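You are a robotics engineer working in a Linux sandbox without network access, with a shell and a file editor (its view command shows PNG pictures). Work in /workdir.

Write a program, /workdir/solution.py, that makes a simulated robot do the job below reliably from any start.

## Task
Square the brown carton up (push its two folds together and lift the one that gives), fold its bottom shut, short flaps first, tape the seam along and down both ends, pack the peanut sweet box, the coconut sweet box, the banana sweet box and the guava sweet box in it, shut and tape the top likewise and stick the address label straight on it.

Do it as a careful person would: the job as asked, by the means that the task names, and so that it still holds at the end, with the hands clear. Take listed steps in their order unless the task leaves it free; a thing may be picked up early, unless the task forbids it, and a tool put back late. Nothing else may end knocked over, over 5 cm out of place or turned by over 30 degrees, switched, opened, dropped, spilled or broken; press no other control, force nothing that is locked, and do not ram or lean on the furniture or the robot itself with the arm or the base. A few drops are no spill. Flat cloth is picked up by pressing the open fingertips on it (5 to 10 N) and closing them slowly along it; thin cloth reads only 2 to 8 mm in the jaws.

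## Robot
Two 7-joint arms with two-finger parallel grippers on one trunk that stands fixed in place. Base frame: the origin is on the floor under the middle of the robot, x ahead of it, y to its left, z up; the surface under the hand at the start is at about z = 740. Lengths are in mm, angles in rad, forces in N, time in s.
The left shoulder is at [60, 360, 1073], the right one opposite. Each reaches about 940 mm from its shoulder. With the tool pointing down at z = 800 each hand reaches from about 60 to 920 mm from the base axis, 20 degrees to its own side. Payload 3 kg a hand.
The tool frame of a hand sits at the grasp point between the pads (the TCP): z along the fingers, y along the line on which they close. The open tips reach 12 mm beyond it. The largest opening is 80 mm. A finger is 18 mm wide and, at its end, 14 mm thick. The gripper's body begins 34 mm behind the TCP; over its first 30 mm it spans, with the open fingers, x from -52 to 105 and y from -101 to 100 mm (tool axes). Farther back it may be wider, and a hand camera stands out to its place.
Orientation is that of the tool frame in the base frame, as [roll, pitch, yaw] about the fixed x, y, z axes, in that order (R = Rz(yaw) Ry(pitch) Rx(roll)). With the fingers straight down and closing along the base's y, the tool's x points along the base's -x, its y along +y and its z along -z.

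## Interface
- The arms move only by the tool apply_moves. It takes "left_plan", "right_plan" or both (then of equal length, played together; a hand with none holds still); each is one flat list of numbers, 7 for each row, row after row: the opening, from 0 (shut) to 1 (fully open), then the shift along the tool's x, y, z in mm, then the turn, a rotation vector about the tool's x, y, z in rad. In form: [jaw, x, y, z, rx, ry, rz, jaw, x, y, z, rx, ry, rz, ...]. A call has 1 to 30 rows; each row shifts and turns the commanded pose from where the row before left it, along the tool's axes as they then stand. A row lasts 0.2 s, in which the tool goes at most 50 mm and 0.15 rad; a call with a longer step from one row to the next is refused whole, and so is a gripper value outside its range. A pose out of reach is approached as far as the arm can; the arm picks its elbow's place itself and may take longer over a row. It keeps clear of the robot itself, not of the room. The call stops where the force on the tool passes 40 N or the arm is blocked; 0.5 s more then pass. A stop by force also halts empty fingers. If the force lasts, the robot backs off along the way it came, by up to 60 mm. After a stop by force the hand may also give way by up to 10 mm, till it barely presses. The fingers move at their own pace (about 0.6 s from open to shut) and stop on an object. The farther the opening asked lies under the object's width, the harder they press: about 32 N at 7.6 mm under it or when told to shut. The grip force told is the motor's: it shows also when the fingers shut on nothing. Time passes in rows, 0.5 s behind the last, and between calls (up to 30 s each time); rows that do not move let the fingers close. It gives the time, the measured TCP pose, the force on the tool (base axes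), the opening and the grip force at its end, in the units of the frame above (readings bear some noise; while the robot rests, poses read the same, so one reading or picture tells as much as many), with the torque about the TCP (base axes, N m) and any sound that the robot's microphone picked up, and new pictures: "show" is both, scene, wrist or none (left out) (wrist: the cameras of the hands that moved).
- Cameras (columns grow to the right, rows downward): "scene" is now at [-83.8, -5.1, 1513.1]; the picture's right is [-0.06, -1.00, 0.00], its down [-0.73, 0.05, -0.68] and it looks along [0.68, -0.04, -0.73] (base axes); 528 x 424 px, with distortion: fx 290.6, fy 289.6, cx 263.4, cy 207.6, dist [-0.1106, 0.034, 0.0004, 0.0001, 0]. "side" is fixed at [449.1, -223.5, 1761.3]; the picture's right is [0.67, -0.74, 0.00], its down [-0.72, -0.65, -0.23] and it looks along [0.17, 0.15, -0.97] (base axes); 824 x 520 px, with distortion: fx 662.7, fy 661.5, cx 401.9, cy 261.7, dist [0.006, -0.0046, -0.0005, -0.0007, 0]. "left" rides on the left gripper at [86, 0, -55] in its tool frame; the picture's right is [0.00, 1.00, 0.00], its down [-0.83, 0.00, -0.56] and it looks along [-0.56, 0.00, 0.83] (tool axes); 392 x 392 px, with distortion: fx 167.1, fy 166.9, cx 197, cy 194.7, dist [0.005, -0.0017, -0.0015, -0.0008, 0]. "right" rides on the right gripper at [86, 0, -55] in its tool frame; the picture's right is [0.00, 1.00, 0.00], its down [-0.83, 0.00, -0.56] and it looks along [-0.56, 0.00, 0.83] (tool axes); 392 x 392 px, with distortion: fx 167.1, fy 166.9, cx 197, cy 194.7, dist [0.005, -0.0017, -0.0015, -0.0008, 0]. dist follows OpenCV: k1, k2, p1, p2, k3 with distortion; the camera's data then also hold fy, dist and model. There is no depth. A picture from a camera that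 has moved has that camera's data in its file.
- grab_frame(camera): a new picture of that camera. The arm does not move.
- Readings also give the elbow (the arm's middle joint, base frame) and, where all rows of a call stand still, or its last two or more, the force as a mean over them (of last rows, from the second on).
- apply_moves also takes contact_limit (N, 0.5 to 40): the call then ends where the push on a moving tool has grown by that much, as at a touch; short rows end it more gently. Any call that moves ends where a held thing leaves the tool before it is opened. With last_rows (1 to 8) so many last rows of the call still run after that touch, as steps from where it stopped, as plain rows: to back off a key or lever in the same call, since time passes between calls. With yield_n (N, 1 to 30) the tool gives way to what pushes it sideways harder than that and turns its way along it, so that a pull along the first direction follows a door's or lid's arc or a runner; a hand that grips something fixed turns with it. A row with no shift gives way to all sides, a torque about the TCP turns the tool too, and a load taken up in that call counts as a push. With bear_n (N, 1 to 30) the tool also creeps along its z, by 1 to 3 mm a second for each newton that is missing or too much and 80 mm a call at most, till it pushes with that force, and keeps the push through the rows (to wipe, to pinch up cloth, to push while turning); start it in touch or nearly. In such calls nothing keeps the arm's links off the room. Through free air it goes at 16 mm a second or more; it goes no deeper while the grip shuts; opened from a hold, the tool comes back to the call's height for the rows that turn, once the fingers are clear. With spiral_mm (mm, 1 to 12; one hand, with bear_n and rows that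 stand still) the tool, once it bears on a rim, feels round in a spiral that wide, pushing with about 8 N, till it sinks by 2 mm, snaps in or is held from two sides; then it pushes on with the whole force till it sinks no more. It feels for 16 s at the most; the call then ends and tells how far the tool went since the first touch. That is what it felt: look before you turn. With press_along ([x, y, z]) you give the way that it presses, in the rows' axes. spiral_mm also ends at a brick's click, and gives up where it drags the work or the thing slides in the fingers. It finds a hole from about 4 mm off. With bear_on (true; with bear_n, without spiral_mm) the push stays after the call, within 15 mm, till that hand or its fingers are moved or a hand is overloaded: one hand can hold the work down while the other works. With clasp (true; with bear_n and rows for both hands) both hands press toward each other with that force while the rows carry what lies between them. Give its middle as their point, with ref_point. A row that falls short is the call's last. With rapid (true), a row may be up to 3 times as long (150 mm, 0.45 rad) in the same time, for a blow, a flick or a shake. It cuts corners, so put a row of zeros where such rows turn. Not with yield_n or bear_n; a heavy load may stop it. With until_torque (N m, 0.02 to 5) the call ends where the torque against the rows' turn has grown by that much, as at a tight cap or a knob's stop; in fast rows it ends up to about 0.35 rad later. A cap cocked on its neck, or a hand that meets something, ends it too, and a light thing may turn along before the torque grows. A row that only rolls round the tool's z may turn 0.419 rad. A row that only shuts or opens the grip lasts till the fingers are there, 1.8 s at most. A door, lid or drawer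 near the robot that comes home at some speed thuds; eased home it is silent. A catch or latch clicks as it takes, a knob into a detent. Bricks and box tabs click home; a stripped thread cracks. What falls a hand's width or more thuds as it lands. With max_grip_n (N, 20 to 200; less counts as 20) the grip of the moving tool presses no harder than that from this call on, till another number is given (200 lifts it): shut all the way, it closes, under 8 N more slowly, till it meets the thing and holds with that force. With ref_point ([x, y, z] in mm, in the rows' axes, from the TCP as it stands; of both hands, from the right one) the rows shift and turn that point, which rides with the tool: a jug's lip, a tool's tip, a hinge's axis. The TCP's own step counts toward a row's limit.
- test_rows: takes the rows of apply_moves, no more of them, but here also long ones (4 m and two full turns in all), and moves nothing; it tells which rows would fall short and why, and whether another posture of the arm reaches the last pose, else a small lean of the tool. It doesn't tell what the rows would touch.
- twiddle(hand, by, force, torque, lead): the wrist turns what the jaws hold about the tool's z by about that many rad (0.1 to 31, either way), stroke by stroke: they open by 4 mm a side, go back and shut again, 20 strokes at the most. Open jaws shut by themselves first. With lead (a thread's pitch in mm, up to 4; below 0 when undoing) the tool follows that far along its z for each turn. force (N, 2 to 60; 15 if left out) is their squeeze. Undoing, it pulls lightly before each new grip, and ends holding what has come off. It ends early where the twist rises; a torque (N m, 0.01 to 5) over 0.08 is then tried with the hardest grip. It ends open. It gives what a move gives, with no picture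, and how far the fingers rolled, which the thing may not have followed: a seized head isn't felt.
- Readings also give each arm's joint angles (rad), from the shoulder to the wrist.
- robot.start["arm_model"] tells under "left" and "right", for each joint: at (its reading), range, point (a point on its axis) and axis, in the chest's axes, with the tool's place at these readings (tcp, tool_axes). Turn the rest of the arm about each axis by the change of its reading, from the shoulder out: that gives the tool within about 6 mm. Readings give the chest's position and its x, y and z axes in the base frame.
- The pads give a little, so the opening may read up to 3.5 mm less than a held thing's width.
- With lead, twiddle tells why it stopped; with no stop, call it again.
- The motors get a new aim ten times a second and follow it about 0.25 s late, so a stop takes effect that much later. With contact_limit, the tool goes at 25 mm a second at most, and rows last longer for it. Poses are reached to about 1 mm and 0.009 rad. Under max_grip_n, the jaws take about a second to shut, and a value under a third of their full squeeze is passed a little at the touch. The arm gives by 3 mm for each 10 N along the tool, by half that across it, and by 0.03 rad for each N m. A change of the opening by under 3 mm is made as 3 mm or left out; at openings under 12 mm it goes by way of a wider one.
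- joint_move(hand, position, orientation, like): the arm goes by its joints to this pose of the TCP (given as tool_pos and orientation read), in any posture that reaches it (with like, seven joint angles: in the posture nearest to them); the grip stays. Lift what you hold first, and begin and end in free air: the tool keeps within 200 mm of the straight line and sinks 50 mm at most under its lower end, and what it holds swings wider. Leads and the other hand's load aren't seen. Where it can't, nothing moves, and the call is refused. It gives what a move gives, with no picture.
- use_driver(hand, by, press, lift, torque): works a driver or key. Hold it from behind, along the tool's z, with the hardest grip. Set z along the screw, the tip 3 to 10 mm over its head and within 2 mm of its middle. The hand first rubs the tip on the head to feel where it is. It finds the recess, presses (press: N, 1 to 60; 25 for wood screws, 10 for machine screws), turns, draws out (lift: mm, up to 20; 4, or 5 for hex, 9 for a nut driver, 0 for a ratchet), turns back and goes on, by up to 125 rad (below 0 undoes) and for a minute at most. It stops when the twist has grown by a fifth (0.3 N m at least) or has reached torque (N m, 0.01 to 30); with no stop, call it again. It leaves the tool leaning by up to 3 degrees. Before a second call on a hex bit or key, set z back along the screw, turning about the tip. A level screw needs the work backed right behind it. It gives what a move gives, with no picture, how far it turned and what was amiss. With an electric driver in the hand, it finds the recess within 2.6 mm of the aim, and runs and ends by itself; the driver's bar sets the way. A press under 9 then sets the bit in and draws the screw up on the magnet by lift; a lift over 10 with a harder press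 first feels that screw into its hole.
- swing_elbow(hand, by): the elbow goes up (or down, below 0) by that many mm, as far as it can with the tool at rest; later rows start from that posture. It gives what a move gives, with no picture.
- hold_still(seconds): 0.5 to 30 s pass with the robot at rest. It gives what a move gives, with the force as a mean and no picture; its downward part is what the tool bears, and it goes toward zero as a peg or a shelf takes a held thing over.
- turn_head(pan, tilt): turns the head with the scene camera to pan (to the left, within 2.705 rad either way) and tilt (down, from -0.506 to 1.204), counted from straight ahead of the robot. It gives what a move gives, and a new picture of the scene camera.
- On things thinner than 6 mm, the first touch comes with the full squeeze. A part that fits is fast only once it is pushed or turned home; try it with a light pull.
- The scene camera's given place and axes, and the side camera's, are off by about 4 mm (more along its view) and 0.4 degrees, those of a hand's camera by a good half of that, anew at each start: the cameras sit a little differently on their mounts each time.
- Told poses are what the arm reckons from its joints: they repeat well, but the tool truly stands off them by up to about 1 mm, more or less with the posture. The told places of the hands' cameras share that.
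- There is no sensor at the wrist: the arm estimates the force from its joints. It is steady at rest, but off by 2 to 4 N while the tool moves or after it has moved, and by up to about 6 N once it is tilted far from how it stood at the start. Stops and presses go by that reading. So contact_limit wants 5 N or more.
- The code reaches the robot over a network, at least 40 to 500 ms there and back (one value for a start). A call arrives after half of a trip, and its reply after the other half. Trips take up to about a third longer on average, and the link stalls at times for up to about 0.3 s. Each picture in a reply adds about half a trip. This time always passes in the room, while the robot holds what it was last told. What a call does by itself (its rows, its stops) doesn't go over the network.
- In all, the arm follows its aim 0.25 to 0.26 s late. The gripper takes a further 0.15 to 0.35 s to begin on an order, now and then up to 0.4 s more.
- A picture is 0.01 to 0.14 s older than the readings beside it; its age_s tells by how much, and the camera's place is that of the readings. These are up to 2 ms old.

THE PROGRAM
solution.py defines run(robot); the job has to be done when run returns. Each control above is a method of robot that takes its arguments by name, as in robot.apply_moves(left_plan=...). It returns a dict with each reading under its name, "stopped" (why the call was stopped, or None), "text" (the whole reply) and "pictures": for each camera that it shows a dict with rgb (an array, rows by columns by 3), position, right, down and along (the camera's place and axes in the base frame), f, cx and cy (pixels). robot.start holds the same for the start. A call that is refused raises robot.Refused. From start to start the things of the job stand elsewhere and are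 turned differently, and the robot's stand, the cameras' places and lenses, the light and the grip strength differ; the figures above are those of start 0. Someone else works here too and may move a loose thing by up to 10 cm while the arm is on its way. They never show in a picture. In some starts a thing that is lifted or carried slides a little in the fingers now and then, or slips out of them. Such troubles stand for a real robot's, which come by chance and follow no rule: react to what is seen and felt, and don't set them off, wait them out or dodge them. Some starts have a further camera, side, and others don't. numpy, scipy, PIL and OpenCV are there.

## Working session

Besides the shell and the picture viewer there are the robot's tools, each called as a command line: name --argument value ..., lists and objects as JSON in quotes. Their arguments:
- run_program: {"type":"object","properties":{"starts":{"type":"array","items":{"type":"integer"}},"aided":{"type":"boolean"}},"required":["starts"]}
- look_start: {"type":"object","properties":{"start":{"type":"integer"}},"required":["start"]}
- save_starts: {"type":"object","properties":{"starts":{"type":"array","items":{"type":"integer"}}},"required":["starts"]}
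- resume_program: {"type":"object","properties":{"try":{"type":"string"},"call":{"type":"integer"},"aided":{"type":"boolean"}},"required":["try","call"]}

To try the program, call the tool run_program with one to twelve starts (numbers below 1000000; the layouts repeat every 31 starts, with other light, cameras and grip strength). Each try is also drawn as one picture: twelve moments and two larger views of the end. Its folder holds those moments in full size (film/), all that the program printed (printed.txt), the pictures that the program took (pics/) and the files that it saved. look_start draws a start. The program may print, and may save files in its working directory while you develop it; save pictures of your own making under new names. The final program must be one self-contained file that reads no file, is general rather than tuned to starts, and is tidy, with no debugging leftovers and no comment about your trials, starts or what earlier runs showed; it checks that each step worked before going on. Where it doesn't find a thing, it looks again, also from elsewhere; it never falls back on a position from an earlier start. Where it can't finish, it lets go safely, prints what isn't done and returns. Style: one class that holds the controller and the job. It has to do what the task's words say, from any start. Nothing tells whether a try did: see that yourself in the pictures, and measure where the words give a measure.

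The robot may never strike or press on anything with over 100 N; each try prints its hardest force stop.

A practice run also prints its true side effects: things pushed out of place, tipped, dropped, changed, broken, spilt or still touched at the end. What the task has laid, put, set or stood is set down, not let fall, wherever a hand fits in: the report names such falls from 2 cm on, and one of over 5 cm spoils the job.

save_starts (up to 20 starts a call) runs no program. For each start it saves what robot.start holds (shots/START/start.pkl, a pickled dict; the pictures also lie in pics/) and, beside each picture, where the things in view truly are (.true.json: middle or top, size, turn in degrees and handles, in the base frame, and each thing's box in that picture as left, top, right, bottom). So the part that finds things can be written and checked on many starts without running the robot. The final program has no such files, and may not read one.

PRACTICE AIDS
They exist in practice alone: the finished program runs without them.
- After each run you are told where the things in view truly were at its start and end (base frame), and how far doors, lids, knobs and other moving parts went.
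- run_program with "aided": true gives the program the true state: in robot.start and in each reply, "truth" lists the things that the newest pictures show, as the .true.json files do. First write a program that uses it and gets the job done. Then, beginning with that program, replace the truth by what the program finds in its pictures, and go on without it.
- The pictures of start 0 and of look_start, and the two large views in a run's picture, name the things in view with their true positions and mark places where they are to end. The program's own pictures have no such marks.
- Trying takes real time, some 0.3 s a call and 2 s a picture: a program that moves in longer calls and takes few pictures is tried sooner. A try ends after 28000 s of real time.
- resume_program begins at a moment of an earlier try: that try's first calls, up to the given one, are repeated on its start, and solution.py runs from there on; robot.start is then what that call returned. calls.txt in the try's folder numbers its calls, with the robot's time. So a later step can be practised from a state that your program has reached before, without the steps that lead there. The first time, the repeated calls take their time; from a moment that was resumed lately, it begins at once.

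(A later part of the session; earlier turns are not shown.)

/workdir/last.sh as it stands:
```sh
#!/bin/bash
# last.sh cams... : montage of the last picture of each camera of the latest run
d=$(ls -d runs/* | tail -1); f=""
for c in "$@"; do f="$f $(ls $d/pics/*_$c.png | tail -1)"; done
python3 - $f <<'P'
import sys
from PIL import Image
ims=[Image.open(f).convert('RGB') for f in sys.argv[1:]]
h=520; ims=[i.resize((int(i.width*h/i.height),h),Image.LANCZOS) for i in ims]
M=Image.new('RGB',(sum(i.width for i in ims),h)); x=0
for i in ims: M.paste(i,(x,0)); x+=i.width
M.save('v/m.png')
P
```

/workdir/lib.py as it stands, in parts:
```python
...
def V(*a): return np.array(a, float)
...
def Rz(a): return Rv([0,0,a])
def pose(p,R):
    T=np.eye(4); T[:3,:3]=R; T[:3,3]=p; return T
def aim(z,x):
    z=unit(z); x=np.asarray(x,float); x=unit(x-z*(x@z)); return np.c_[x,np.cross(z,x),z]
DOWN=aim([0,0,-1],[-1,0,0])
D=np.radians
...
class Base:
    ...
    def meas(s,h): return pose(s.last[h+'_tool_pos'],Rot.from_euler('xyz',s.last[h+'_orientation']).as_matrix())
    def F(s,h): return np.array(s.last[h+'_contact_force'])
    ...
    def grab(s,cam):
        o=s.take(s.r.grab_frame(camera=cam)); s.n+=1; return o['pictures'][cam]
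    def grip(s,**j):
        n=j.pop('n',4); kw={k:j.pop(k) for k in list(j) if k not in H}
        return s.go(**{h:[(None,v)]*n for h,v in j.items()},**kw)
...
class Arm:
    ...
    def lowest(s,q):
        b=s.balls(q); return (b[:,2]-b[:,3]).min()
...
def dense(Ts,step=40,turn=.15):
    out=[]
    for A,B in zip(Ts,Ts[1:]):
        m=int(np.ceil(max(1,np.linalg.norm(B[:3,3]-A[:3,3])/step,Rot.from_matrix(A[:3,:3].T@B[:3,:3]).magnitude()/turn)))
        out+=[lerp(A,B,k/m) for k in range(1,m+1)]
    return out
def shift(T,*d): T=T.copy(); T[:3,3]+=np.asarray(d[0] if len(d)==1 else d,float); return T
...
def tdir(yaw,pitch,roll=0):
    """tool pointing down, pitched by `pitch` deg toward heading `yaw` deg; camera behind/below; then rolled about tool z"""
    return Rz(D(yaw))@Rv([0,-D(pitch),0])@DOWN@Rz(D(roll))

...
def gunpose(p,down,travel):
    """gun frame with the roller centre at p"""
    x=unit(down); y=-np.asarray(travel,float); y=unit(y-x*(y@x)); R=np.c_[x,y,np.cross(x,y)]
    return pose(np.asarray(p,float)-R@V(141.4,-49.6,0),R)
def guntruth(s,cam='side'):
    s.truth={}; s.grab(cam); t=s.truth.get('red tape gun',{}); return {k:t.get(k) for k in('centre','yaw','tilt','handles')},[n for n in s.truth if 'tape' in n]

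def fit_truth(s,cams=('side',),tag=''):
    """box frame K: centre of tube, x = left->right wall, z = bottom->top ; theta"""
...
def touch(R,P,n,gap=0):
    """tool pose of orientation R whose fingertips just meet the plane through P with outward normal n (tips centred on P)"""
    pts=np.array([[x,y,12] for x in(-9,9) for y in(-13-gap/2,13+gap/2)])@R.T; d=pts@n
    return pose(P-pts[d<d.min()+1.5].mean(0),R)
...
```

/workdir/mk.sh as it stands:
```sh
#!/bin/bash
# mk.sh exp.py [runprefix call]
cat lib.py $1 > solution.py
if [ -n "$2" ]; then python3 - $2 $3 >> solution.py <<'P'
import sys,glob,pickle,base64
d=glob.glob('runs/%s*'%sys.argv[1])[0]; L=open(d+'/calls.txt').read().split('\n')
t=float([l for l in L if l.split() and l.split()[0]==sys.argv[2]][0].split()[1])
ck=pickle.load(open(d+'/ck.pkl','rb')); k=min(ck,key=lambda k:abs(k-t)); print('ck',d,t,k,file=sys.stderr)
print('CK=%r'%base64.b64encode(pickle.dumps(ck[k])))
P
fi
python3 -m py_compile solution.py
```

```bash
cd /workdir && cat > kin.py <<'E'
exec(open('/workdir/lib.py').read())
O=pickle.load(open('/workdir/shots/22/start.pkl','rb')); ARM={h:Arm(O['arm_model'][h],O) for h in H}
def bfk(a,Q):
    N=len(Q); R=np.tile(np.eye(3),(N,1,1)); t=np.zeros((N,3)); P=np.zeros((N,7,3)); A=np.zeros((N,7,3))
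    for i in range(7):
        P[:,i]=R@a.P[i]+t; A[:,i]=R@a.A[i]; d=(Q[:,i]-a.q0[i])[:,None,None]
        R=R@(np.eye(3)+np.sin(d)*a.K[i]+(1-np.cos(d))*a.K2[i]); t=P[:,i]-R@a.P[i]
    return R@a.T[:3,:3],R@a.T[:3,3]+t,P,A
def bik(a,T,Q,it=30,gain=.1):
    mid=(a.lo+a.hi)/2; half=(a.hi-a.lo)/2
    for k in range(it):
        R,t,P,A=bfk(a,Q)
        e=np.c_[(T[:3,3]-t)/300,Rot.from_matrix(T[:3,:3]@R.transpose(0,2,1)).as_rotvec()]; n=np.linalg.norm(e,axis=1)
        if k==it-1: break
        J=np.concatenate([np.cross(A,t[:,None]-P)/300,A],2).transpose(0,2,1)
        Ji=J.transpose(0,2,1)@np.linalg.inv(J@J.transpose(0,2,1)+1e-3*np.eye(6))
        g=-gain*((Q-mid)/half)**7*(k<it-3)
        Q=np.clip(Q+(Ji@(e*np.minimum(1,.4/np.maximum(n,1e-9))[:,None])[...,None])[...,0]+((np.eye(7)-Ji@J)@g[...,None])[...,0],a.lo,a.hi)
    return Q,n,P
def families(h,way,i0,N=300,top=4):
    a=ARM[h]; rng=np.random.default_rng(0)
    Q,n,P=bik(a,way[i0],rng.uniform(a.lo,a.hi,(N,7)),50,.01); Q=Q[n<1e-3]
    if not len(Q): return []
    res={i0:Q}; sc=np.full(len(Q),9.); low=np.full(len(Q),9999.)
    for rg in(range(i0+1,len(way)),range(i0-1,-1,-1)):
        q=Q; prev=way[i0]
        for i in rg:
            for T in dense([prev,way[i]],40,.15):
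                q,n,P=bik(a,T,q,6,.25)
                m=np.minimum(q-a.lo,a.hi-q).min(1)-n*20; low=np.minimum(low,np.minimum(P[:,3,2]-80,P[:,5,2]-80))
                body=np.min([np.hypot(*(P[:,3]*u+P[:,5]*(1-u))[:,:2].T) for u in(0,.5,1)],0)
                sc=np.minimum(sc,np.minimum(m,np.minimum((low-770)/100,(body-230)/100)))
            res[i]=q; prev=way[i]
    out=[]
    for k in np.argsort(-sc):
        if all(np.abs(res[i0][k]-o[2][i0])[[4,6]].max()>1.2 for o in out): out.append((sc[k],low[k],{i:res[i][k] for i in res}))
        if len(out)==top: break
    return out
E
cat > /tmp/t1.py <<'E'
exec(open('/workdir/kin.py').read()); up=V(0,0,1)
for pitch in(-15,0,15):
  rel=pose([-40,-12,0],tdir(0,pitch))
  for psi in(-90,-110):
    for top,cx,cy in((919,540,-150),(845,540,-150),(919,640,-230),(845,640,-230)):
        t=-V(np.cos(D(psi)),np.sin(D(psi)),0); c=V(cx,cy,top)
        G=lambda a,h,ga:gunpose(c+a*t+h*up,np.sin(D(ga))*t-np.cos(D(ga))*up,np.cos(D(ga))*t+np.sin(D(ga))*up)@rel
        way=[G(-140,-50,15),G(-120,12,15),G(0,12,0),G(120,12,-35),G(140,-50,-50)]
        f=families('right',way,2,N=200,top=2)
        print(pitch,psi,top,cx,cy,' || '.join(f"{sc:.2f} low{low:.0f} {np.round(q[0],1)} {np.round(q[4],1)}".replace('  ',' ') for sc,low,q in f[:1]),[round(x[0],2) for x in f[1:]])
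E
time python3 /tmp/t1.py
```

```text
-15 -90 919 540 -150 0.00 low906 [ 1.2 -1.4 -1.8 2.8 2.6 1.1 -0.9] [ 2.7 -1.7 -1.7 2.2 2.8 1.7 -2.4] [np.float64(-1.47)]
-15 -90 845 540 -150 0.08 low845 [-1.8 1.3 1.1 2.8 2.4 1.2 -0.8] [-0.4 1.6 1.2 2.2 2.8 1.7 -2.2] [np.float64(-0.02)]
-15 -90 919 640 -230 -0.75 low915 [ 1.4 -1.3 -1.7 2.5 2.6 0.9 -0.7] [ 2.5 -1.6 -1.7 2.2 2.8 1.4 -2.3] [np.float64(-1.54)]
-15 -90 845 640 -230 0.06 low850 [ 1.5 -1.3 -1.9 2.4 2.4 1. -0.6] [ 2.6 -1.6 -1.9 2.1 2.7 1.4 -2.2] [np.float64(-1.02)]
-15 -110 919 540 -150 0.00 low964 [-0.4 -0.3 0.8 3. -2.3 1.4 0.2] [ 0.4 0.7 0.6 1.9 -2.3 1.6 -1.6] [np.float64(-1.99)]
-15 -110 845 540 -150 0.05 low894 [-1.5 -0.4 2.1 2.9 -2.1 1.5 0.4] [ 0.4 0.8 0.5 1.8 -2.4 1.7 -1.6] [np.float64(0.0)]
-15 -110 919 640 -230 0.16 low965 [-1.2 -0.1 1.3 2.8 -2.7 1.4 0.2] [ 0.2 0.7 0.6 1.8 -2.5 1.4 -1.6] [np.float64(0.01)]
-15 -110 845 640 -230 0.19 low907 [ 0.8 0.3 -0.7 2.7 -2.6 1.6 0.4] [ 1.1 0.8 -0.5 1.7 -2.1 1.1 -1.2] [np.float64(0.04)]
0 -90 919 540 -150 -6.13 low1015 [ 2.  0.7 -1.9 2.8 -2.9 1.  0.9] [ 2.1 1.1 -1.4 2. -1.5 0.4 -1.3] [np.float64(-8.81)]
0 -90 845 540 -150 -2.88 low940 [-1.4 -0.9 1.7 2.8 -2.9 1.1 1.1] [-1.1 -1.3 1.8 2. -1.4 0.4 -1.2] [np.float64(-7.56)]
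0 -90 919 640 -230 -7.85 low956 [-1.8 1.6 1.5 2.4 -2.9 0.6 -1.3] [-1.4 -0.8 2.  2. -2.  0.6 -1.1] []
0 -90 845 640 -230 -5.51 low910 [-1.8 -1.4 1.8 2.5 -2.9 1.2 1.5] [-1.3 -1.3 1.8 1.9 -1.8 0.3 -0.8] []
0 -110 919 540 -150 0.01 low992 [-0.1 -0.5 0.4 3. -2.5 1.  0.1] [ 0.4 0.7 0.6 1.8 -2.1 1.6 -1.7] [np.float64(-4.42)]
0 -110 845 540 -150 0.03 low921 [-0.8 -0.3 1.2 3. -2.4 1.2 0.3] [ 0.3 0.9 0.7 1.7 -2.2 1.7 -1.7] [np.float64(-3.76)]
0 -110 919 640 -230 0.06 low988 [-0.8 -0.2 0.8 2.7 -2.8 1.  0.2] [ 0.1 0.8 0.8 1.7 -2.3 1.5 -1.8] [np.float64(-10.43)]
0 -110 845 640 -230 0.11 low921 [-1.7 -0.5 1.8 2.7 -2.7 1.1 0.5] [ 0.2 0.9 0.6 1.7 -2.3 1.5 -1.7] [np.float64(-12.72)]
15 -90 919 540 -150 0.02 low1005 [-2.  1.3 1.6 2.7 -2.8 0.7 -1.3] [ 0.1 0.8 1.1 2. -2.1 1.7 -1.8] [np.float64(-3.8)]
15 -90 845 540 -150 -5.08 low937 [-1.9 1.4 1.4 2.7 -2.9 0.7 -1.3] [ 0.2 0.9 1.  2. -2.2 1.7 -1.7] [np.float64(-5.83)]
15 -90 919 640 -230 0.09 low987 [-1.8 1.5 1.5 2.3 -2.8 0.5 -1.5] [-0.2 0.7 1.1 2. -2.3 1.5 -1.8] [np.float64(-0.07)]
15 -90 845 640 -230 -1.65 low839 [-2. -0.7 1.8 2.5 2.8 1.  1.1] [-1.6 -1.4 2.1 1.4 2.3 -0.6 1.4] [np.float64(-1.92)]
15 -110 919 540 -150 0.10 low1018 [-0.1 -0.6 0.2 2.9 -2.6 0.6 -0. ] [ 0.3 0.9 0.9 1.6 -2.  1.8 -1.9] [np.float64(-1.89)]
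15 -110 845 540 -150 0.07 low950 [-0.4 -0.4 0.6 3. -2.6 0.8 0.2] [ 0.4 1.  0.8 1.6 -2.  1.8 -1.8] [np.float64(-2.6)]
15 -110 919 640 -230 0.10 low1015 [-2.  0.9 1.8 2.7 -2.8 0.9 -0.8] [ 0.2 0.8 0.8 1.6 -2.  1.6 -1.9] [np.float64(-6.63)]
15 -110 845 640 -230 -1.26 low950 [ 1.2 -0.2 -1.4 2.7 -2.9 0.9 -0. ] [ 1.2 0.9 -0.6 1.5 -1.3 1. -1.8] [np.float64(-7.35)]
real	0m6.385s
user	0m5.928s
sys	0m0.208s
```

```bash
cd /workdir && cat > /tmp/t1.py <<'E'
exec(open('/workdir/kin.py').read()); up=V(0,0,1)
pitch=int(sys.argv[1])
rel=pose([-40,-12,0],tdir(0,pitch))
for psi in(0,-15,-30,-45,-60,-75,-105,-120,-135,-150):
    line=''
    for cx,cy in((520,-150),(520,-250),(590,-150),(590,-250),(670,-150),(670,-250)):
      r=[]
      for top in(919,845):
        t=-V(np.cos(D(psi)),np.sin(D(psi)),0); c=V(cx,cy,top)
        G=lambda a,h,ga:gunpose(c+a*t+h*up,np.sin(D(ga))*t-np.cos(D(ga))*up,np.cos(D(ga))*t+np.sin(D(ga))*up)@rel
        way=[G(-140,-50,15),G(-120,12,15),G(0,12,0),G(120,12,-35),G(135,-50,-50)]
        f=families('right',way,2,N=120,top=1); r.append(f[0][0] if f else -9)
      line+=' %5.2f'%max(min(r),-.99)
    print(pitch,'%4d'%psi,line,flush=True)
E
export OMP_NUM_THREADS=1; (python3 /tmp/t1.py 0 > /tmp/a0 & python3 /tmp/t1.py 15 >/tmp/a1; wait; python3 /tmp/t1.py -15 > /tmp/a2); paste /tmp/a2 /tmp/a0 /tmp/a1
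```

```text
-15    0   0.05  0.16  0.26  0.37 -0.99 -0.99	0    0  -0.99 -0.30  0.09  0.17 -0.99 -0.99	15    0  -0.99 -0.99 -0.97  0.00 -0.99 -0.99
-15  -15  -0.99 -0.99  0.16  0.12  0.38  0.35	0  -15  -0.99 -0.99  0.12 -0.99  0.34  0.21	15  -15  -0.99 -0.99  0.07 -0.99  0.29  0.21
-15  -30   0.07 -0.99  0.24  0.10  0.46  0.33	0  -30   0.02 -0.99  0.18  0.06  0.35  0.29	15  -30  -0.99 -0.99 -0.99  0.01 -0.70  0.22
-15  -45   0.07  0.01  0.19  0.19  0.32  0.42	0  -45  -0.99 -0.99 -0.99 -0.36 -0.99  0.09	15  -45  -0.14 -0.99 -0.99 -0.99 -0.99 -0.99
-15  -60  -0.99 -0.66 -0.99  0.05 -0.23  0.14	0  -60  -0.99 -0.99 -0.99 -0.99 -0.99 -0.99	15  -60   0.02  0.01  0.04 -0.02  0.04 -0.79
-15  -75  -0.62 -0.99 -0.99 -0.99 -0.99 -0.99	0  -75  -0.99 -0.99 -0.99 -0.99 -0.99 -0.99	15  -75  -0.38  0.06  0.00  0.06  0.06  0.06
-15 -105  -0.99 -0.38  0.17  0.00  0.25  0.05	0 -105  -0.58 -0.99  0.15 -0.99  0.15 -0.99	15 -105   0.05 -0.99  0.04 -0.99  0.04 -0.99
-15 -120  -0.99 -0.99  0.13  0.06  0.34  0.28	0 -120  -0.94 -0.99  0.11  0.08  0.34  0.31	15 -120  -0.99 -0.99  0.16  0.13 -0.35  0.22
-15 -135   0.09 -0.99  0.22  0.07 -0.30  0.27	0 -135  -0.12 -0.99  0.14  0.02 -0.99  0.25	15 -135  -0.99 -0.99 -0.70  0.02 -0.99 -0.67
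-15 -150   0.01  0.11  0.36  0.21 -0.99 -0.07	0 -150  -0.00  0.01 -0.99  0.13 -0.99 -0.99	15 -150  -0.67 -0.99 -0.99 -0.21 -0.99 -0.99
```

```bash
cd /workdir
grep -v grab runs/048_start22/calls.txt | tail -14; grep -A12 '"red tape gun"' shots/22/pics/*scene.true.json | head -30 | tr -d ' \n'; python3 - <<'E'
import json,glob
for f in glob.glob('/workdir/shots/22/pics/*.true.json'):
    d=json.load(open(f)); d=d['things'] if isinstance(d,dict) else d
    for t in d:
        if 'gun' in t['name']: print(t)
E
```

```text
225 320.0 s test_rows
226 326.6 s apply_moves
230 327.1 s test_rows
231 330.1 s apply_moves
232 330.1 s test_rows
233 331.3 s apply_moves
236 331.7 s test_rows
237 332.7 s apply_moves
239 332.9 s test_rows
240 334.5 s apply_moves
243 334.9 s test_rows
244 338.7 s apply_moves
245 338.8 s test_rows
246 342.4 s apply_moves
{"time_s":0.0,"things":[{"name":"browncarton","centre":[556.0,-105.0,742.0],"size":[210.0,101.0,4.0],"yaw":-90.0,"tilt":0,"foot_top_z":[740.0,743.0]},{"name":"peanutsweetbox","centre":[448.0,73.0,759.0],"size":[85.0,52.0,38.0],"yaw":-55.0,"tilt":0,"foot_top_z":[740.0,778.0],"box":[241,221,266,245]},{"name":"browncartoninside","top":[512.0,-105.0,818.0],"size":[198.0,138.0],"yaw":-90.0},{"name":"coconutsweetbox","centre":[478.0,246.0,757.0],"size":[80.0,55.0,34.0],"yaw":-126.0,"tilt":0,"foot_top_z":[740.0,774.0],"box":[200,214,225,236]},{"name":"bananasweetbox","centre":[556.0,143.0,755.0],"size":[88.0,48.0,30.0],"yaw":-169.0,"tilt":0,"foot_top_z":[740.0,770.0],"box":[233,202,246,222]},{"name":"guavasweetbox","centre":[770.0,1.0,758.0],"size":[75.0,50.0,36.0],"yaw":15.0,"tilt":0,"foot_top_z":[740.0,776.0],"box":[267,171,281,188]},{"name":"addresslabel","centre":[713.0,110.0,815.0],"size":[64.0,100.0,0.0],"yaw":-90.0,"tilt":0,"foot_top_z":[814.0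,816.0],"box":[242,171,258,185]},{"name":"browncartonbacktopflap","centre":[644.0,-256.0,751.0],"handles":[[674.0,-256.0,751.0]],"moves":"turns","axis":[0.01,1.0,0.0],"pivot":[606.0,-256.0,751.0],"now":0.0,"shut_open":[90.0,0.0],"box":[307,194,354,208]},{"name":"browncartonbackwall","centre":[555.0,-255.0,751.0],"moves":"turns","axis":[-1.0,0.01,0.0],"pivot":[554.0,-360.0,749.0],"now":178.0,"shut_open":[90.0,0.0],"box":[307,206,360,227]},{"name":"labelfeeder","centre":[746.0,110.0,777.0],"size":[120.0,118.0,75.0],"yaw":-90.0,"tilt":0,"foot_top_z":[740.0,815.0],"box":[236,165,264,192]},{"name":"browncartonbackbottomflap","centre":[466.0,-255.0,751.0],"handles":[[436.0,-288.0,751.0]],"moves":"turns","axis":[-0.01,-1.0,0.0],"pivot":[505.0,-255.0,751.0],"now":0.0,"shut_open":[90.0,0.0],"box":[309,224,363,243]},{"name":"browncartonfronttopflap","centre":[645.0,-106.0,742.0],"handles":[[675.0,-106.0,742.0]],"moves":"turns","axis":[-0.01,-1.0,0.0],"pivot":[607.0,-106.0,742.0],"now":0.0,"shut_open":[90.0,0.0]},{"name":"browncartonlefttopflap","centre":[641.0,-76.0,748.0],"handles":[[671.0,-76.0,748.0]],"moves":"turns","axis":[0.01,1.0,-0.03],"pivot":[603.0,-76.0,748.0],"now":0.0,"shut_open":[90.0,0.0],"box":[274,194,307,207]},{"name":"browncartonleftwall","centre":[556.0,-75.0,748.0],"moves":"turns","axis":[-1.0,0.01,0.0],"pivot":[556.0,-150.0,749.0],"now":2.0,"shut_open":[90.0,0.0],"box":[272,206,309,224]},{"name":"browncartonfrontbottomflap","centre":[467.0,-105.0,742.0],"handles":[[438.0,-71.0,742.0]],"moves":"turns","axis":[0.01,1.0,0.0],"pivot":[506.0,-105.0,742.0],"now":0.0,"shut_open":[90.0,0.0],"box":[272,226,325,242]},{"name":"redtapegun","centre":[614.0,-566.0,769.0],"size":[307.0,125.0,58.0],"yaw":10.0,"tilt":0,"foot_top_z":[740.0,798.0],"handles":[[525.0,-599.0,769.0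]],"box":[381,178,426,236]}]}{'name': 'red tape gun', 'centre': [614.0, -566.0, 769.0], 'size': [307.0, 125.0, 58.0], 'yaw': 10.0, 'tilt': 0, 'foot_top_z': [740.0, 798.0], 'handles': [[525.0, -599.0, 769.0]], 'box': [647, 183, 709, 279]}
{'name': 'red tape gun', 'centre': [614.0, -566.0, 769.0], 'size': [307.0, 125.0, 58.0], 'yaw': 10.0, 'tilt': 0, 'foot_top_z': [740.0, 798.0], 'handles': [[525.0, -599.0, 769.0]], 'box': [381, 178, 426, 236]}
{'name': 'red tape gun', 'centre': [614.0, -566.0, 769.0], 'size': [307.0, 125.0, 58.0], 'yaw': 10.0, 'tilt': 0, 'foot_top_z': [740.0, 798.0], 'handles': [[525.0, -599.0, 769.0]], 'box': [-5, 70, 93, 216]}
{'name': 'red tape gun', 'centre': [614.0, -566.0, 769.0], 'size': [307.0, 125.0, 58.0], 'yaw': 10.0, 'tilt': 0, 'foot_top_z': [740.0, 798.0], 'handles': [[525.0, -599.0, 769.0]]}
```

```bash
cd /workdir
cat > exp/e43.py <<'E'

def run(robot):
    s=Base(robot); q=dict(quiet=True); up=V(0,0,1); sg={'left':1,'right':-1}; cams=('side',)
    K,th=fit_truth(s,tag='start'); c=K[:3,3]; ew=V(0,1,0); el=V(1,0,0)
    rel=pose([-40,-17.5,0],tdir(0,0)); L=s.cmd['left']
    G=lambda a,h,ga:gunpose(c+V(a,1.5*a/105,52.75+h),[-np.sin(D(ga)),0,-np.cos(D(ga))],[-np.cos(D(ga)),0,np.sin(D(ga))])@rel
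    def go(w,tag,**k):
        o=s.go(right=w,**q,**{'step':5,**k}); print(tag,'F',s.F('right'),'L',s.F('left'),np.round(s.meas('right')[:3,3]-s.cmd['right'][:3,3],1))
    r=12.3; p=3
    go([G(130,-45,12)],'pre',step=20); go([G(108.5+r-p,-45,12)],'wall',step=3); go([G(108.5+r-p,-20,12)],'up')
    go([G(108.5+(r-p)*np.cos(a),(r-p)*np.sin(a),12) for a in D(np.arange(0,91,15))],'corner')
    go([G(40,r-p,10)],'top'); fit_truth(s,cams=cams)
    R=aim(-np.cos(D(30))*up-np.sin(D(30))*ew,ew); L2=touch(R,c+58*ew+52.75*up,up,80)
    s.go(left=[shift(L,0,0,30),shift(L,0,120,40),(shift(L2,0,40,40),1),shift(L2,0,0,10)],**q); s.go(left=shift(L2,0,0,-4),step=3,**q)
    go([G(-30,r-p,-10)],'mid'); go([G(-108.5,r-p,-35)],'end')
    go([G(-108.5-(r-p)*np.sin(a),(r-p)*np.cos(a),-35-15*a/D(90)) for a in D(np.arange(0,91,15))],'corner')
    go([G(-108.5-r+p,-45,-50)],'down'); fit_truth(s,cams=cams)
    for d in(5,10,20,30): go([G(-108.5-r-d,-45,-50)],d)
    for h in(-20,10,60): go([G(-108.5-r-30,h,-45)],h,step=15)
    s.go(left=[shift(L2,0,0,40),shift(L2,0,150,100)],**q)
    s.go(right=[G(-100,100,-10),shift(G(0,100,0),0,-250,0)],**q); fit_truth(s,cams=('side','scene'))
E
./mk.sh exp/e43.py 048 235
```

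```text
ck runs/048_start22 331.6 331.3
```

resume_program --try "048_start22" --call 235 --aided true

```text
start 22: the program ran to its end; ended at 385 s after 47 calls; force stops 0; side effects: parcel gun is still touched; picture: runs/052_start22/film.png
truly, at the start (base frame, mm): brown carton middle [556.0, -105.0, 742.0], turned -90.0 degrees; peanut sweet box middle [448.0, 73.0, 759.0], turned -55.0 degrees; brown carton inside top [512.0, -105.0, 818.0], turned -90.0 degrees; coconut sweet box middle [478.0, 246.0, 757.0], turned -126.0 degrees; banana sweet box middle [556.0, 143.0, 755.0], turned -169.0 degrees; guava sweet box middle [770.0, 1.0, 758.0], turned 15.0 degrees; address label middle [713.0, 110.0, 815.0], turned -90.0 degrees; brown carton back top flap middle [644.0, -256.0, 751.0], turned to 0.0 degrees (shut 90.0, open 0.0); brown carton back wall middle [555.0, -255.0, 751.0], turned to 178.0 degrees (shut 90.0, open 0.0); label feeder middle [746.0, 110.0, 777.0], turned -90.0 degrees; brown carton back bottom flap middle [466.0, -255.0, 751.0], turned to 0.0 degrees (shut 90.0, open 0.0); brown carton front top flap middle [645.0, -106.0, 742.0], turned to 0.0 degrees (shut 90.0, open 0.0); brown carton left top flap middle [641.0, -76.0, 748.0], turned to 0.0 degrees (shut 90.0, open 0.0); brown carton left wall middle [556.0, -75.0, 748.0], turned to 2.0 degrees (shut 90.0, open 0.0); brown carton front bottom flap middle [467.0, -105.0, 742.0], turned to 0.0 degrees (shut 90.0, open 0.0); red tape gun middle [614.0, -566.0, 769.0], turned 10.0 degrees
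truly, at the end (base frame, mm): brown carton middle [556.0, -152.0, 866.0], turned -179.0 degrees; peanut sweet box middle [448.0, 73.0, 759.0], turned -55.0 degrees; brown carton inside top [557.0, -229.0, 911.0], turned -179.0 degrees; coconut sweet box middle [478.0, 246.0, 757.0], turned -126.0 degrees; banana sweet box middle [556.0, 143.0, 755.0], turned -169.0 degrees; guava sweet box middle [770.0, 1.0, 758.0], turned 15.0 degrees; address label middle [713.0, 110.0, 815.0], turned -90.0 degrees; red tape gun middle [609.0, -479.0, 1161.0], turned -169.0 degrees; brown carton front bottom flap middle [557.0, -190.0, 917.0], turned to 90.3 degrees (shut 90.0, open 0.0); brown carton left bottom flap middle [623.0, -226.0, 913.0], turned to 90.0 degrees (shut 90.0, open 0.0); brown carton right bottom flap middle [485.0, -231.0, 913.0], turned to 90.0 degrees (shut 90.0, open 0.0); brown carton back bottom flap middle [551.0, -267.0, 917.0], turned to 90.3 degrees (shut 90.0, open 0.0); brown carton left wall middle [661.0, -227.0, 866.0], turned to 87.5 degrees (shut 90.0, open 0.0); brown carton front top flap middle [556.0, -152.0, 778.0], turned to 0.7 degrees (shut 90.0, open 0.0); brown carton right wall middle [447.0, -230.0, 866.0], turned to 87.5 degrees (shut 90.0, open 0.0); brown carton back wall middle [552.0, -305.0, 866.0], turned to 92.5 degrees (shut 90.0, open 0.0)
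truly, parts that move: brown carton back top flap turns from 90 (shut) to 0 (open) degrees: 0 at the start, 0 to 0 on the way, 0 at the end; brown carton back wall turns from 90 (shut) to 0 (open) degrees: 178 at the start, 92.4 to 178 on the way, 92.5 at the end; brown carton back bottom flap turns from 90 (shut) to 0 (open) degrees: 0 at the start, 0 to 90.3 on the way, 90.3 at the end; brown carton front top flap turns from 90 (shut) to 0 (open) degrees: 0 at the start, 0 to 0.8 on the way, 0.7 at the end; brown carton left top flap turns from 90 (shut) to 0 (open) degrees: 0 at the start, 0 to 0 on the way, 0 at the end; brown carton left wall turns from 90 (shut) to 0 (open) degrees: 2 at the start, 2 to 87.6 on the way, 87.5 at the end; brown carton front bottom flap turns from 90 (shut) to 0 (open) degrees: 0 at the start, 0 to 90.3 on the way, 90.3 at the end; brown carton right bottom flap turns from 90 (shut) to 0 (open) degrees: 89.5 at the start, 89.5 to 90 on the way, 90 at the end
 == start c=[ 554. -230.  866.] x=[-1.   -0.02  0.  ] z=[-0. -0. -1.] th=87.5 kB=90 fB=90 lB=90 rB=90 rt=0 Fl [0.  1.8 7.6] Fr [-2.  -0.2 -5.4]
pre F [-2.5 -0.6 -5.5] L [0.7 1.  7. ] [ 0.2  0.1 -1.2]
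wall F [ 1.1 -0.6 -4.4] L [0.4 1.3 7.5] [ 0.8  0.2 -0.6]
up F [ 0.7 -0.9 -5.1] L [0.7 0.8 7.6] [ 1.2 -0.5 -0.8]
corner F [-1.  -1.2 -3.6] L [0.4 0.9 7.3] [ 1.3  0.3 -0.5]
   NOTE heard rip, rip
top F [ 0.  -0.2  1. ] L [0.6 1.1 7.4] [ 0.3 -0.7  0.1]
 ==  c=[ 554. -229.  866.] x=[-1.   -0.02  0.  ] z=[-0.  0. -1.] th=87.5 kB=90 fB=90 lB=90 rB=90 rt=0 Fl [0.6 1.1 7.4] Fr [ 0.  -0.2  1. ]
   NOTE heard rip, rip, rip, rip
mid F [1.1 0.7 1.9] L [-1.2 -1.  11.5] [1.  0.4 0.9]
   NOTE heard rip, rip, rip, rip
end F [-1.7  0.1  0. ] L [-1.  -0.8 11.3] [1.2 0.3 0.5]
corner F [-2.2 -0.1 -3.6] L [-1.  -1.2 11.1] [ 0.7 -0.4  0.3]
down F [-1.5 -0.6 -5.1] L [ 0.6 -1.2 10.1] [0.2 0.1 0.5]
 ==  c=[ 554. -229.  866.] x=[-1.   -0.02  0.  ] z=[-0.  0. -1.] th=87.5 kB=90 fB=90 ft=1 lB=90 rB=90 Fl [ 0.6 -1.2 10.1] Fr [-1.5 -0.6 -5.1]
5 F [-1.3 -1.7 -5.6] L [ 1.  -1.4  9.5] [ 1.  -0.1  1. ]
10 F [-1.5 -0.8 -5.1] L [ 0.8 -1.3  9.7] [ 1.1 -0.2  0.5]
   MY IK FAILS right 0.03 [-0.411 -0.371  0.031  3.017  1.232  1.753 -0.427]
20 F [-1.8 -2.2 -5.2] L [ 1.1 -1.   9.6] [ 0.6 -0.7  0.5]
   MY IK FAILS right 0.079 [-0.469 -0.407  0.072  3.017  1.222  1.779 -0.429]
30 F [-1.7 -1.1 -4.3] L [ 1.2 -0.8  8.8] [ 3.3 -0.4  1. ]
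   MY IK FAILS right 0.031 [-1.067 -0.643  0.684  3.017  1.364  2.154 -0.296]
-20 F [-1.2 -0.4 -5.7] L [ 1.2 -1.4  9.1] [ 2.9 -0.1  1.1]
10 F [-2.1 -0.7 -4.9] L [ 1.2 -2.1  8.8] [ 3.4 -0.2  0.6]
60 F [-1.7  1.2 -5.7] L [ 1.1 -1.9  9.5] [3.7 0.2 0.3]
   NOTE heard snap
 ==  c=[ 554. -229.  866.] x=[-1.   -0.02  0.  ] z=[-0.  0. -1.] th=87.5 kB=90 fB=90 ft=1 lB=90 rB=90 rt=0 Fl [ 1.1 -1.2 -0.5] Fr [-1.2 -0.7 -4.6]
```

```bash
cd /workdir && ./last.sh side scene
```

```text
(no output)
```

View /workdir/v/m.png

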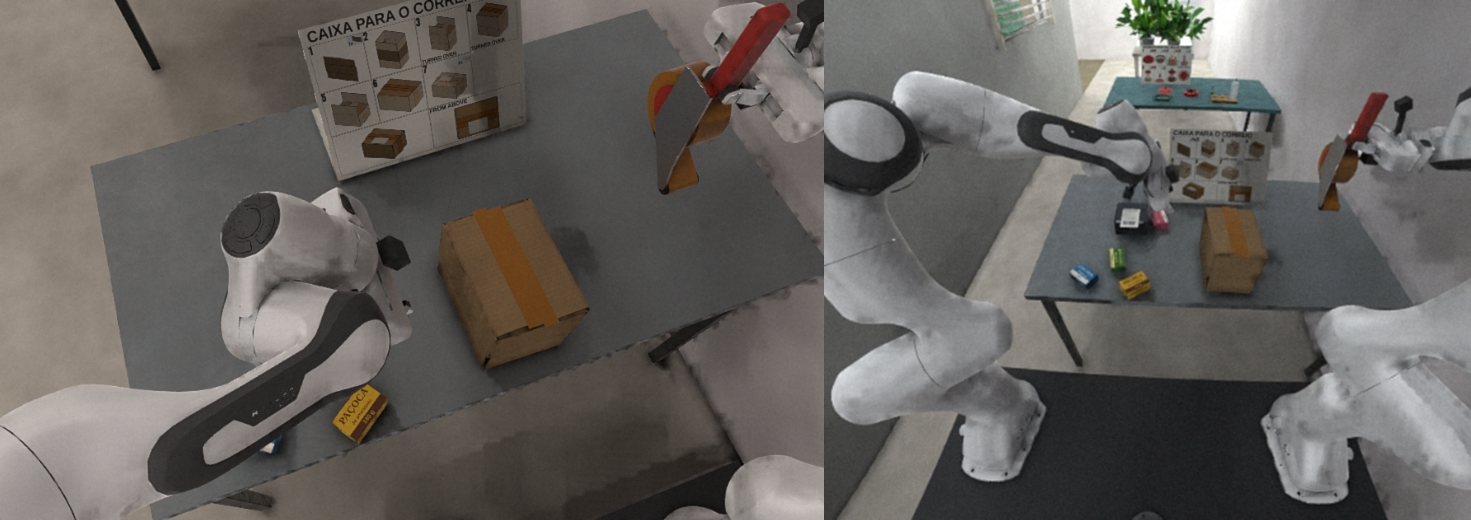

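```bash
cd /workdir && cat > exp/e44.py <<'E'

def run(robot):
    s=Base(robot); q=dict(quiet=True); up=V(0,0,1); sg={'left':1,'right':-1}; cams=('side',)
    K,th=fit_truth(s,tag='start'); c=K[:3,3]; ew=V(0,1,0); el=V(1,0,0)
    rel=pose([-40,-17.5,0],tdir(0,0)); L=s.cmd['left']
    G=lambda a,h,ga:gunpose(c+V(a,1.5*a/105,52.75+h),[-np.sin(D(ga)),0,-np.cos(D(ga))],[-np.cos(D(ga)),0,np.sin(D(ga))])@rel
    def go(w,tag,**k):
        o=s.go(right=w,**q,**{'step':5,**k}); g=guntruth(s)[0]; x=''
        if g['centre']:
            d=np.array(g['handles'][0])-g['centre']; ga=np.arctan2(d[0],d[2])+D(10.3)
            x=np.round(np.array(g['centre'])-141.4*V(np.sin(ga),0,np.cos(ga))+49.6*V(-np.cos(ga),0,np.sin(ga))-c-52.75*up),round(np.degrees(ga))
        print(tag,'F',s.F('right'),'L',s.F('left'),x,s.truth.get('brown carton',{}).get('centre'))
    r=12.3; s.go(left=shift(L,0,0,-4),**q)
    for ga,p in((12,8),(28,6),(42,6)):
        go([G(128,-50,ga)],ga,step=20); go([G(108.5+r-p,-50,ga)],'wall',step=3); go([G(108.5+r-p,-10,ga)],'up'); s.go(right=G(128,-10,ga),**q)
    s.go(right=[G(128,30,10),shift(G(60,100,0),0,-250,0)],**q)
    s.go(left=[shift(L,0,0,40),shift(L,0,150,100)],**q); fit_truth(s,cams=('side','scene'))
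E
./mk.sh exp/e44.py 048 235
```

```text
ck runs/048_start22 331.6 331.3
```

resume_program --try "048_start22" --call 235 --aided true

```text
start 22: the program ran to its end; ended at 360 s after 42 calls; force stops 0; side effects: parcel gun is still touched; picture: runs/053_start22/film.png
truly, at the start (base frame, mm): brown carton middle [556.0, -105.0, 742.0], turned -90.0 degrees; peanut sweet box middle [448.0, 73.0, 759.0], turned -55.0 degrees; brown carton inside top [512.0, -105.0, 818.0], turned -90.0 degrees; coconut sweet box middle [478.0, 246.0, 757.0], turned -126.0 degrees; banana sweet box middle [556.0, 143.0, 755.0], turned -169.0 degrees; guava sweet box middle [770.0, 1.0, 758.0], turned 15.0 degrees; address label middle [713.0, 110.0, 815.0], turned -90.0 degrees; brown carton back top flap middle [644.0, -256.0, 751.0], turned to 0.0 degrees (shut 90.0, open 0.0); brown carton back wall middle [555.0, -255.0, 751.0], turned to 178.0 degrees (shut 90.0, open 0.0); label feeder middle [746.0, 110.0, 777.0], turned -90.0 degrees; brown carton back bottom flap middle [466.0, -255.0, 751.0], turned to 0.0 degrees (shut 90.0, open 0.0); brown carton front top flap middle [645.0, -106.0, 742.0], turned to 0.0 degrees (shut 90.0, open 0.0); brown carton left top flap middle [641.0, -76.0, 748.0], turned to 0.0 degrees (shut 90.0, open 0.0); brown carton left wall middle [556.0, -75.0, 748.0], turned to 2.0 degrees (shut 90.0, open 0.0); brown carton front bottom flap middle [467.0, -105.0, 742.0], turned to 0.0 degrees (shut 90.0, open 0.0); red tape gun middle [614.0, -566.0, 769.0], turned 10.0 degrees
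truly, at the end (base frame, mm): brown carton middle [555.0, -151.0, 866.0], turned -179.0 degrees; peanut sweet box middle [448.0, 73.0, 759.0], turned -55.0 degrees; brown carton inside top [556.0, -228.0, 911.0], turned -179.0 degrees; coconut sweet box middle [478.0, 246.0, 757.0], turned -126.0 degrees; banana sweet box middle [556.0, 143.0, 755.0], turned -169.0 degrees; guava sweet box middle [770.0, 1.0, 758.0], turned 15.0 degrees; address label middle [713.0, 110.0, 815.0], turned -90.0 degrees; red tape gun middle [667.0, -479.0, 1160.0], turned 126.0 degrees; brown carton front bottom flap middle [556.0, -182.0, 940.0], turned to 53.1 degrees (shut 90.0, open 0.0); brown carton right bottom flap middle [484.0, -230.0, 914.0], turned to 88.8 degrees (shut 90.0, open 0.0); brown carton back bottom flap middle [550.0, -274.0, 940.0], turned to 53.1 degrees (shut 90.0, open 0.0); brown carton left bottom flap middle [622.0, -225.0, 914.0], turned to 88.8 degrees (shut 90.0, open 0.0); brown carton right wall middle [446.0, -229.0, 866.0], turned to 87.5 degrees (shut 90.0, open 0.0); brown carton front top flap middle [555.0, -152.0, 778.0], turned to 1.1 degrees (shut 90.0, open 0.0); brown carton left wall middle [660.0, -226.0, 866.0], turned to 87.5 degrees (shut 90.0, open 0.0); brown carton back wall middle [551.0, -305.0, 866.0], turned to 92.5 degrees (shut 90.0, open 0.0)
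truly, parts that move: brown carton back top flap turns from 90 (shut) to 0 (open) degrees: 0 at the start, 0 to 0 on the way, 0 at the end; brown carton back wall turns from 90 (shut) to 0 (open) degrees: 178 at the start, 92.5 to 178 on the way, 92.5 at the end; brown carton back bottom flap turns from 90 (shut) to 0 (open) degrees: 0 at the start, 0 to 90.3 on the way, 53.1 at the end; brown carton front top flap turns from 90 (shut) to 0 (open) degrees: 0 at the start, -0.4 to 1.1 on the way, 1.1 at the end; brown carton left top flap turns from 90 (shut) to 0 (open) degrees: 0 at the start, 0 to 0 on the way, 0 at the end; brown carton left wall turns from 90 (shut) to 0 (open) degrees: 2 at the start, 2 to 87.5 on the way, 87.5 at the end; brown carton front bottom flap turns from 90 (shut) to 0 (open) degrees: 0 at the start, 0 to 90.3 on the way, 53.1 at the end; brown carton right bottom flap turns from 90 (shut) to 0 (open) degrees: 89.7 at the start, 88.8 to 90 on the way, 88.8 at the end
 == start c=[ 554. -230.  866.] x=[-1.   -0.02  0.  ] z=[-0.  0. -1.] th=87.5 kB=90 fB=90 ft=0 lB=90 rB=90 rt=0 Fl [0.  1.8 7.6] Fr [-2.  -0.2 -5.4]
12 F [-2.1  0.3 -4.5] L [-0.1  1.5 14.1] (array([128.,   2., -50.]), 12) [556.0, -153.0, 866.0]
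   NOTE heard rip
wall F [ 4.6 -0.5 -4.8] L [-0.1  1.8 14. ] (array([121.,   1., -51.]), 10) [556.0, -153.0, 866.0]
   NOTE heard rip
up F [ 3.  -0.7 -4.8] L [ 0.5  1.3 13.3] (array([121.,   1., -12.]), 10) [556.0, -154.0, 866.0]
   NOTE heard snap
28 F [-1.8  0.  -6. ] L [ 0.4  1.  13.2] (array([130.,   3., -52.]), 27) [556.0, -153.0, 866.0]
   NOTE heard rip
wall F [ 4.7 -0.5 -5.1] L [-0.3  1.9 13.8] (array([122.,   2., -52.]), 26) [556.0, -153.0, 866.0]
   NOTE heard rip
up F [ 3.6 -0.1 -5.2] L [ 0.   1.9 13.7] (array([122.,   2., -13.]), 26) [556.0, -153.0, 866.0]
   NOTE heard snap
42 F [ 0.3  0.9 -5.2] L [-0.8  1.5 13.8] (array([130.,   2., -51.]), 41) [556.0, -153.0, 866.0]
   NOTE heard rip
wall F [ 5.7 -0.1 -5.4] L [-0.8  2.1 13.3] (array([120.,   2., -52.]), 41) [555.0, -153.0, 866.0]
   NOTE heard rip
up F [ 3.5 -0.4 -6.2] L [-1.3  2.3 13.7] (array([121.,   2., -14.]), 40) [555.0, -153.0, 866.0]
   NOTE heard snap
 ==  c=[ 553. -228.  866.] x=[-1.   -0.02  0.  ] z=[-0.  0. -1.] th=87.5 kB=53 fB=53 ft=1 lB=89 rB=89 Fl [ 1.2  0.6 -1.6] Fr [-2.1 -0.2 -5.9]
```

```bash
cd /workdir
cat > exp/e45.py <<'E'

def run(robot):
    s=Base(robot); up=V(0,0,1); q=dict(quiet=True)
    s.arm['right'].follow=lambda Ts,q:(np.array([q]),0)
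    Gn=pose([614,-566,769],Rz(D(10))); rel=pose([-40,-17.5,7],tdir(0,-20)); P=Gn@rel
    s.go(left=pose([400,420,1050],DOWN),right=[(shift(P,0,0,200),.6),shift(P,0,0,40)],**q)
    s.go(right=P,step=10); s.grip(right=0); s.go(right=shift(P,0,0,200),**q); print(guntruth(s)[0]); s.grab('right')
    def say(tag):
        j=np.array(s.last['right_joint angles']); a=s.arm['right']; print(tag,np.round(j,1),'m%.2f'%np.minimum(j-a.lo,a.hi-j).min(),np.round(s.last['right_elbow']),'low%.0f'%a.lowest(j),'e%.0f'%np.linalg.norm(s.meas('right')[:3,3]-s.cmd['right'][:3,3]),'t%.0f'%s.last['t'])
    s.go(right=[pose([600,-500,1000],Rz(D(a)))@rel for a in(-40,-90)],**q); say('yawed')
    t=V(0,1,0)
    for c in(V(540,-150,919),V(540,-150,845),V(640,-200,919),V(640,-200,845)):
        G=lambda a,h,ga:gunpose(c+a*t+h*up,np.sin(D(ga))*t-np.cos(D(ga))*up,np.cos(D(ga))*t+np.sin(D(ga))*up)@rel
        for w in((-170,40,10),(-120,-50,10),(0,12,0),(120,12,-35),(130,-50,-48),(140,60,-35)):
            s.go(right=G(*w),**q); say(w) if w[1] in(-50,12) and w!=(120,12,-35) else None
            if w[0]==130: print(guntruth(s)[0]['centre'],np.round((G(*w)@np.linalg.inv(rel))[:3,3]))
        s.grab('scene')
E
./mk.sh exp/e45.py
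```

```text
(no output)
```

run_program --starts '[22]' --aided true

```text
start 22: the program ran to its end; ended at 64 s after 68 calls; force stops 0; side effects: parcel gun is still touched; picture: runs/054_start22/film.png
truly, at the start (base frame, mm): brown carton middle [556.0, -105.0, 742.0], turned -90.0 degrees; peanut sweet box middle [448.0, 73.0, 759.0], turned -55.0 degrees; brown carton inside top [512.0, -105.0, 818.0], turned -90.0 degrees; coconut sweet box middle [478.0, 246.0, 757.0], turned -126.0 degrees; banana sweet box middle [556.0, 143.0, 755.0], turned -169.0 degrees; guava sweet box middle [770.0, 1.0, 758.0], turned 15.0 degrees; address label middle [713.0, 110.0, 815.0], turned -90.0 degrees; brown carton back top flap middle [644.0, -256.0, 751.0], turned to 0.0 degrees (shut 90.0, open 0.0); brown carton back wall middle [555.0, -255.0, 751.0], turned to 178.0 degrees (shut 90.0, open 0.0); label feeder middle [746.0, 110.0, 777.0], turned -90.0 degrees; brown carton back bottom flap middle [466.0, -255.0, 751.0], turned to 0.0 degrees (shut 90.0, open 0.0); brown carton front top flap middle [645.0, -106.0, 742.0], turned to 0.0 degrees (shut 90.0, open 0.0); brown carton left top flap middle [641.0, -76.0, 748.0], turned to 0.0 degrees (shut 90.0, open 0.0); brown carton left wall middle [556.0, -75.0, 748.0], turned to 2.0 degrees (shut 90.0, open 0.0); brown carton front bottom flap middle [467.0, -105.0, 742.0], turned to 0.0 degrees (shut 90.0, open 0.0); red tape gun middle [614.0, -566.0, 769.0], turned 10.0 degrees
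truly, at the end (base frame, mm): brown carton middle [556.0, -105.0, 742.0], turned -90.0 degrees; peanut sweet box middle [448.0, 73.0, 759.0], turned -55.0 degrees; brown carton inside top [512.0, -105.0, 818.0], turned -90.0 degrees; coconut sweet box middle [478.0, 246.0, 757.0], turned -126.0 degrees; banana sweet box middle [556.0, 143.0, 755.0], turned -169.0 degrees; guava sweet box middle [770.0, 1.0, 758.0], turned 15.0 degrees; address label middle [713.0, 110.0, 815.0], turned -90.0 degrees; red tape gun middle [639.0, -17.0, 1049.0], turned -90.0 degrees; label feeder middle [746.0, 110.0, 777.0], turned -90.0 degrees; brown carton left top flap middle [641.0, -76.0, 748.0], turned to 0.0 degrees (shut 90.0, open 0.0); brown carton left wall middle [556.0, -75.0, 748.0], turned to 2.0 degrees (shut 90.0, open 0.0); brown carton front top flap middle [645.0, -106.0, 742.0], turned to 0.0 degrees (shut 90.0, open 0.0); brown carton left bottom flap middle [472.0, -75.0, 748.0], turned to 0.0 degrees (shut 90.0, open 0.0); brown carton front bottom flap middle [467.0, -105.0, 742.0], turned to 0.0 degrees (shut 90.0, open 0.0); brown carton back top flap middle [644.0, -256.0, 751.0], turned to 0.0 degrees (shut 90.0, open 0.0); brown carton back wall middle [555.0, -255.0, 751.0], turned to 178.0 degrees (shut 90.0, open 0.0)
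truly, parts that move: brown carton back top flap turns from 90 (shut) to 0 (open) degrees: 0 at the start, 0 to 0 on the way, 0 at the end; brown carton back wall turns from 90 (shut) to 0 (open) degrees: 178 at the start, 178 to 178 on the way, 178 at the end; brown carton back bottom flap turns from 90 (shut) to 0 (open) degrees: 0 at the start, 0 to 0 on the way, 0 at the end; brown carton front top flap turns from 90 (shut) to 0 (open) degrees: 0 at the start, 0 to 0 on the way, 0 at the end; brown carton left top flap turns from 90 (shut) to 0 (open) degrees: 0 at the start, 0 to 0 on the way, 0 at the end; brown carton left wall turns from 90 (shut) to 0 (open) degrees: 2 at the start, 2 to 2 on the way, 2 at the end; brown carton front bottom flap turns from 90 (shut) to 0 (open) degrees: 0 at the start, 0 to 0 on the way, 0 at the end; brown carton right wall turns from 90 (shut) to 0 (open) degrees: 2 at the start, 2 to 2 on the way, 2 at the end
  #2 t=4 r p=[ 577.6 -589.8  775.6] err=[-0.   0.4 -0.4] rot=0.0 F=[0.5 0.9 0.6] gap=48.0 g=0.1 q=[-0.22  0.67 -0.16  1.88 -0.1   0.9  -0.46]
  #3 t=6 r p=[ 577.5 -589.7  775.7] err=[-0.1  0.5 -0.3] rot=0.2 F=[-1.2  1.8  2.5] gap=21.8 g=35.6 q=[-0.22  0.67 -0.16  1.88 -0.1   0.9  -0.46]
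{'centre': [613.0, -566.0, 969.0], 'yaw': 10.0, 'tilt': 0, 'handles': [[524.0, -599.0, 969.0]]}
yawed [-0.1  0.1 -0.2  2.1  0.4  1.1  1.1] m0.90 [ 165. -386. 1381.] low1101 e1 t12
(-120, -50, 10) [ 1.4 -1.  -1.7  2.9  2.6  1.4 -0.7] m0.15 [  98. -649. 1220.] low907 e1 t19
(0, 12, 0) [ 1.8 -1.4 -1.6  2.8  2.8  1.6 -1.4] m0.05 [ 221. -638. 1132.] low953 e2 t21
(130, -50, -48) [ 2.7 -1.5 -1.8  2.3  2.9  1.7 -2.2] m0.01 [ 380. -421. 1091.] low881 e2 t24
[538.0, 52.0, 1000.0] [ 540.   52. 1000.]
(-120, -50, 10) [ 1.4 -1.4 -2.1  2.8  2.3  1.3 -1. ] m0.27 [  94. -685. 1074.] low830 e2 t32
(0, 12, 0) [ 1.9 -1.5 -1.9  2.8  2.5  1.6 -1.4] m0.22 [ 231. -638. 1067.] low875 e1 t34
(130, -50, -48) [ 2.8 -1.5 -2.   2.2  2.8  1.7 -2.1] m0.09 [ 384. -402. 1072.] low817 e2 t38
[538.0, 53.0, 926.0] [540.  52. 926.]
(-120, -50, 10) [ 1.5 -1.5 -1.8  2.5  2.5  1.1 -0.9] m0.27 [ 116. -681. 1092.] low907 e1 t44
(0, 12, 0) [ 1.8 -1.4 -1.6  2.5  2.8  1.3 -1.3] m0.08 [ 218. -641. 1124.] low962 e1 t45
(130, -50, -48) [ 2.6 -1.4 -1.8  2.1  2.8  1.4 -2.1] m0.04 [ 370. -462. 1095.] low888 e2 t49
[639.0, 3.0, 1000.0] [ 640.    2. 1000.]
(-120, -50, 10) [ 1.6 -1.4 -1.9  2.5  2.4  1.2 -0.8] m0.30 [ 138. -677. 1087.] low833 e2 t55
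(0, 12, 0) [ 1.9 -1.4 -1.8  2.5  2.6  1.4 -1.2] m0.25 [ 231. -637. 1098.] low893 e2 t57
(130, -50, -48) [ 2.6 -1.5 -1.9  2.1  2.7  1.4 -2. ] m0.13 [ 375. -445. 1075.] low824 e1 t61
[639.0, 3.0, 926.0] [640.   2. 926.]
```

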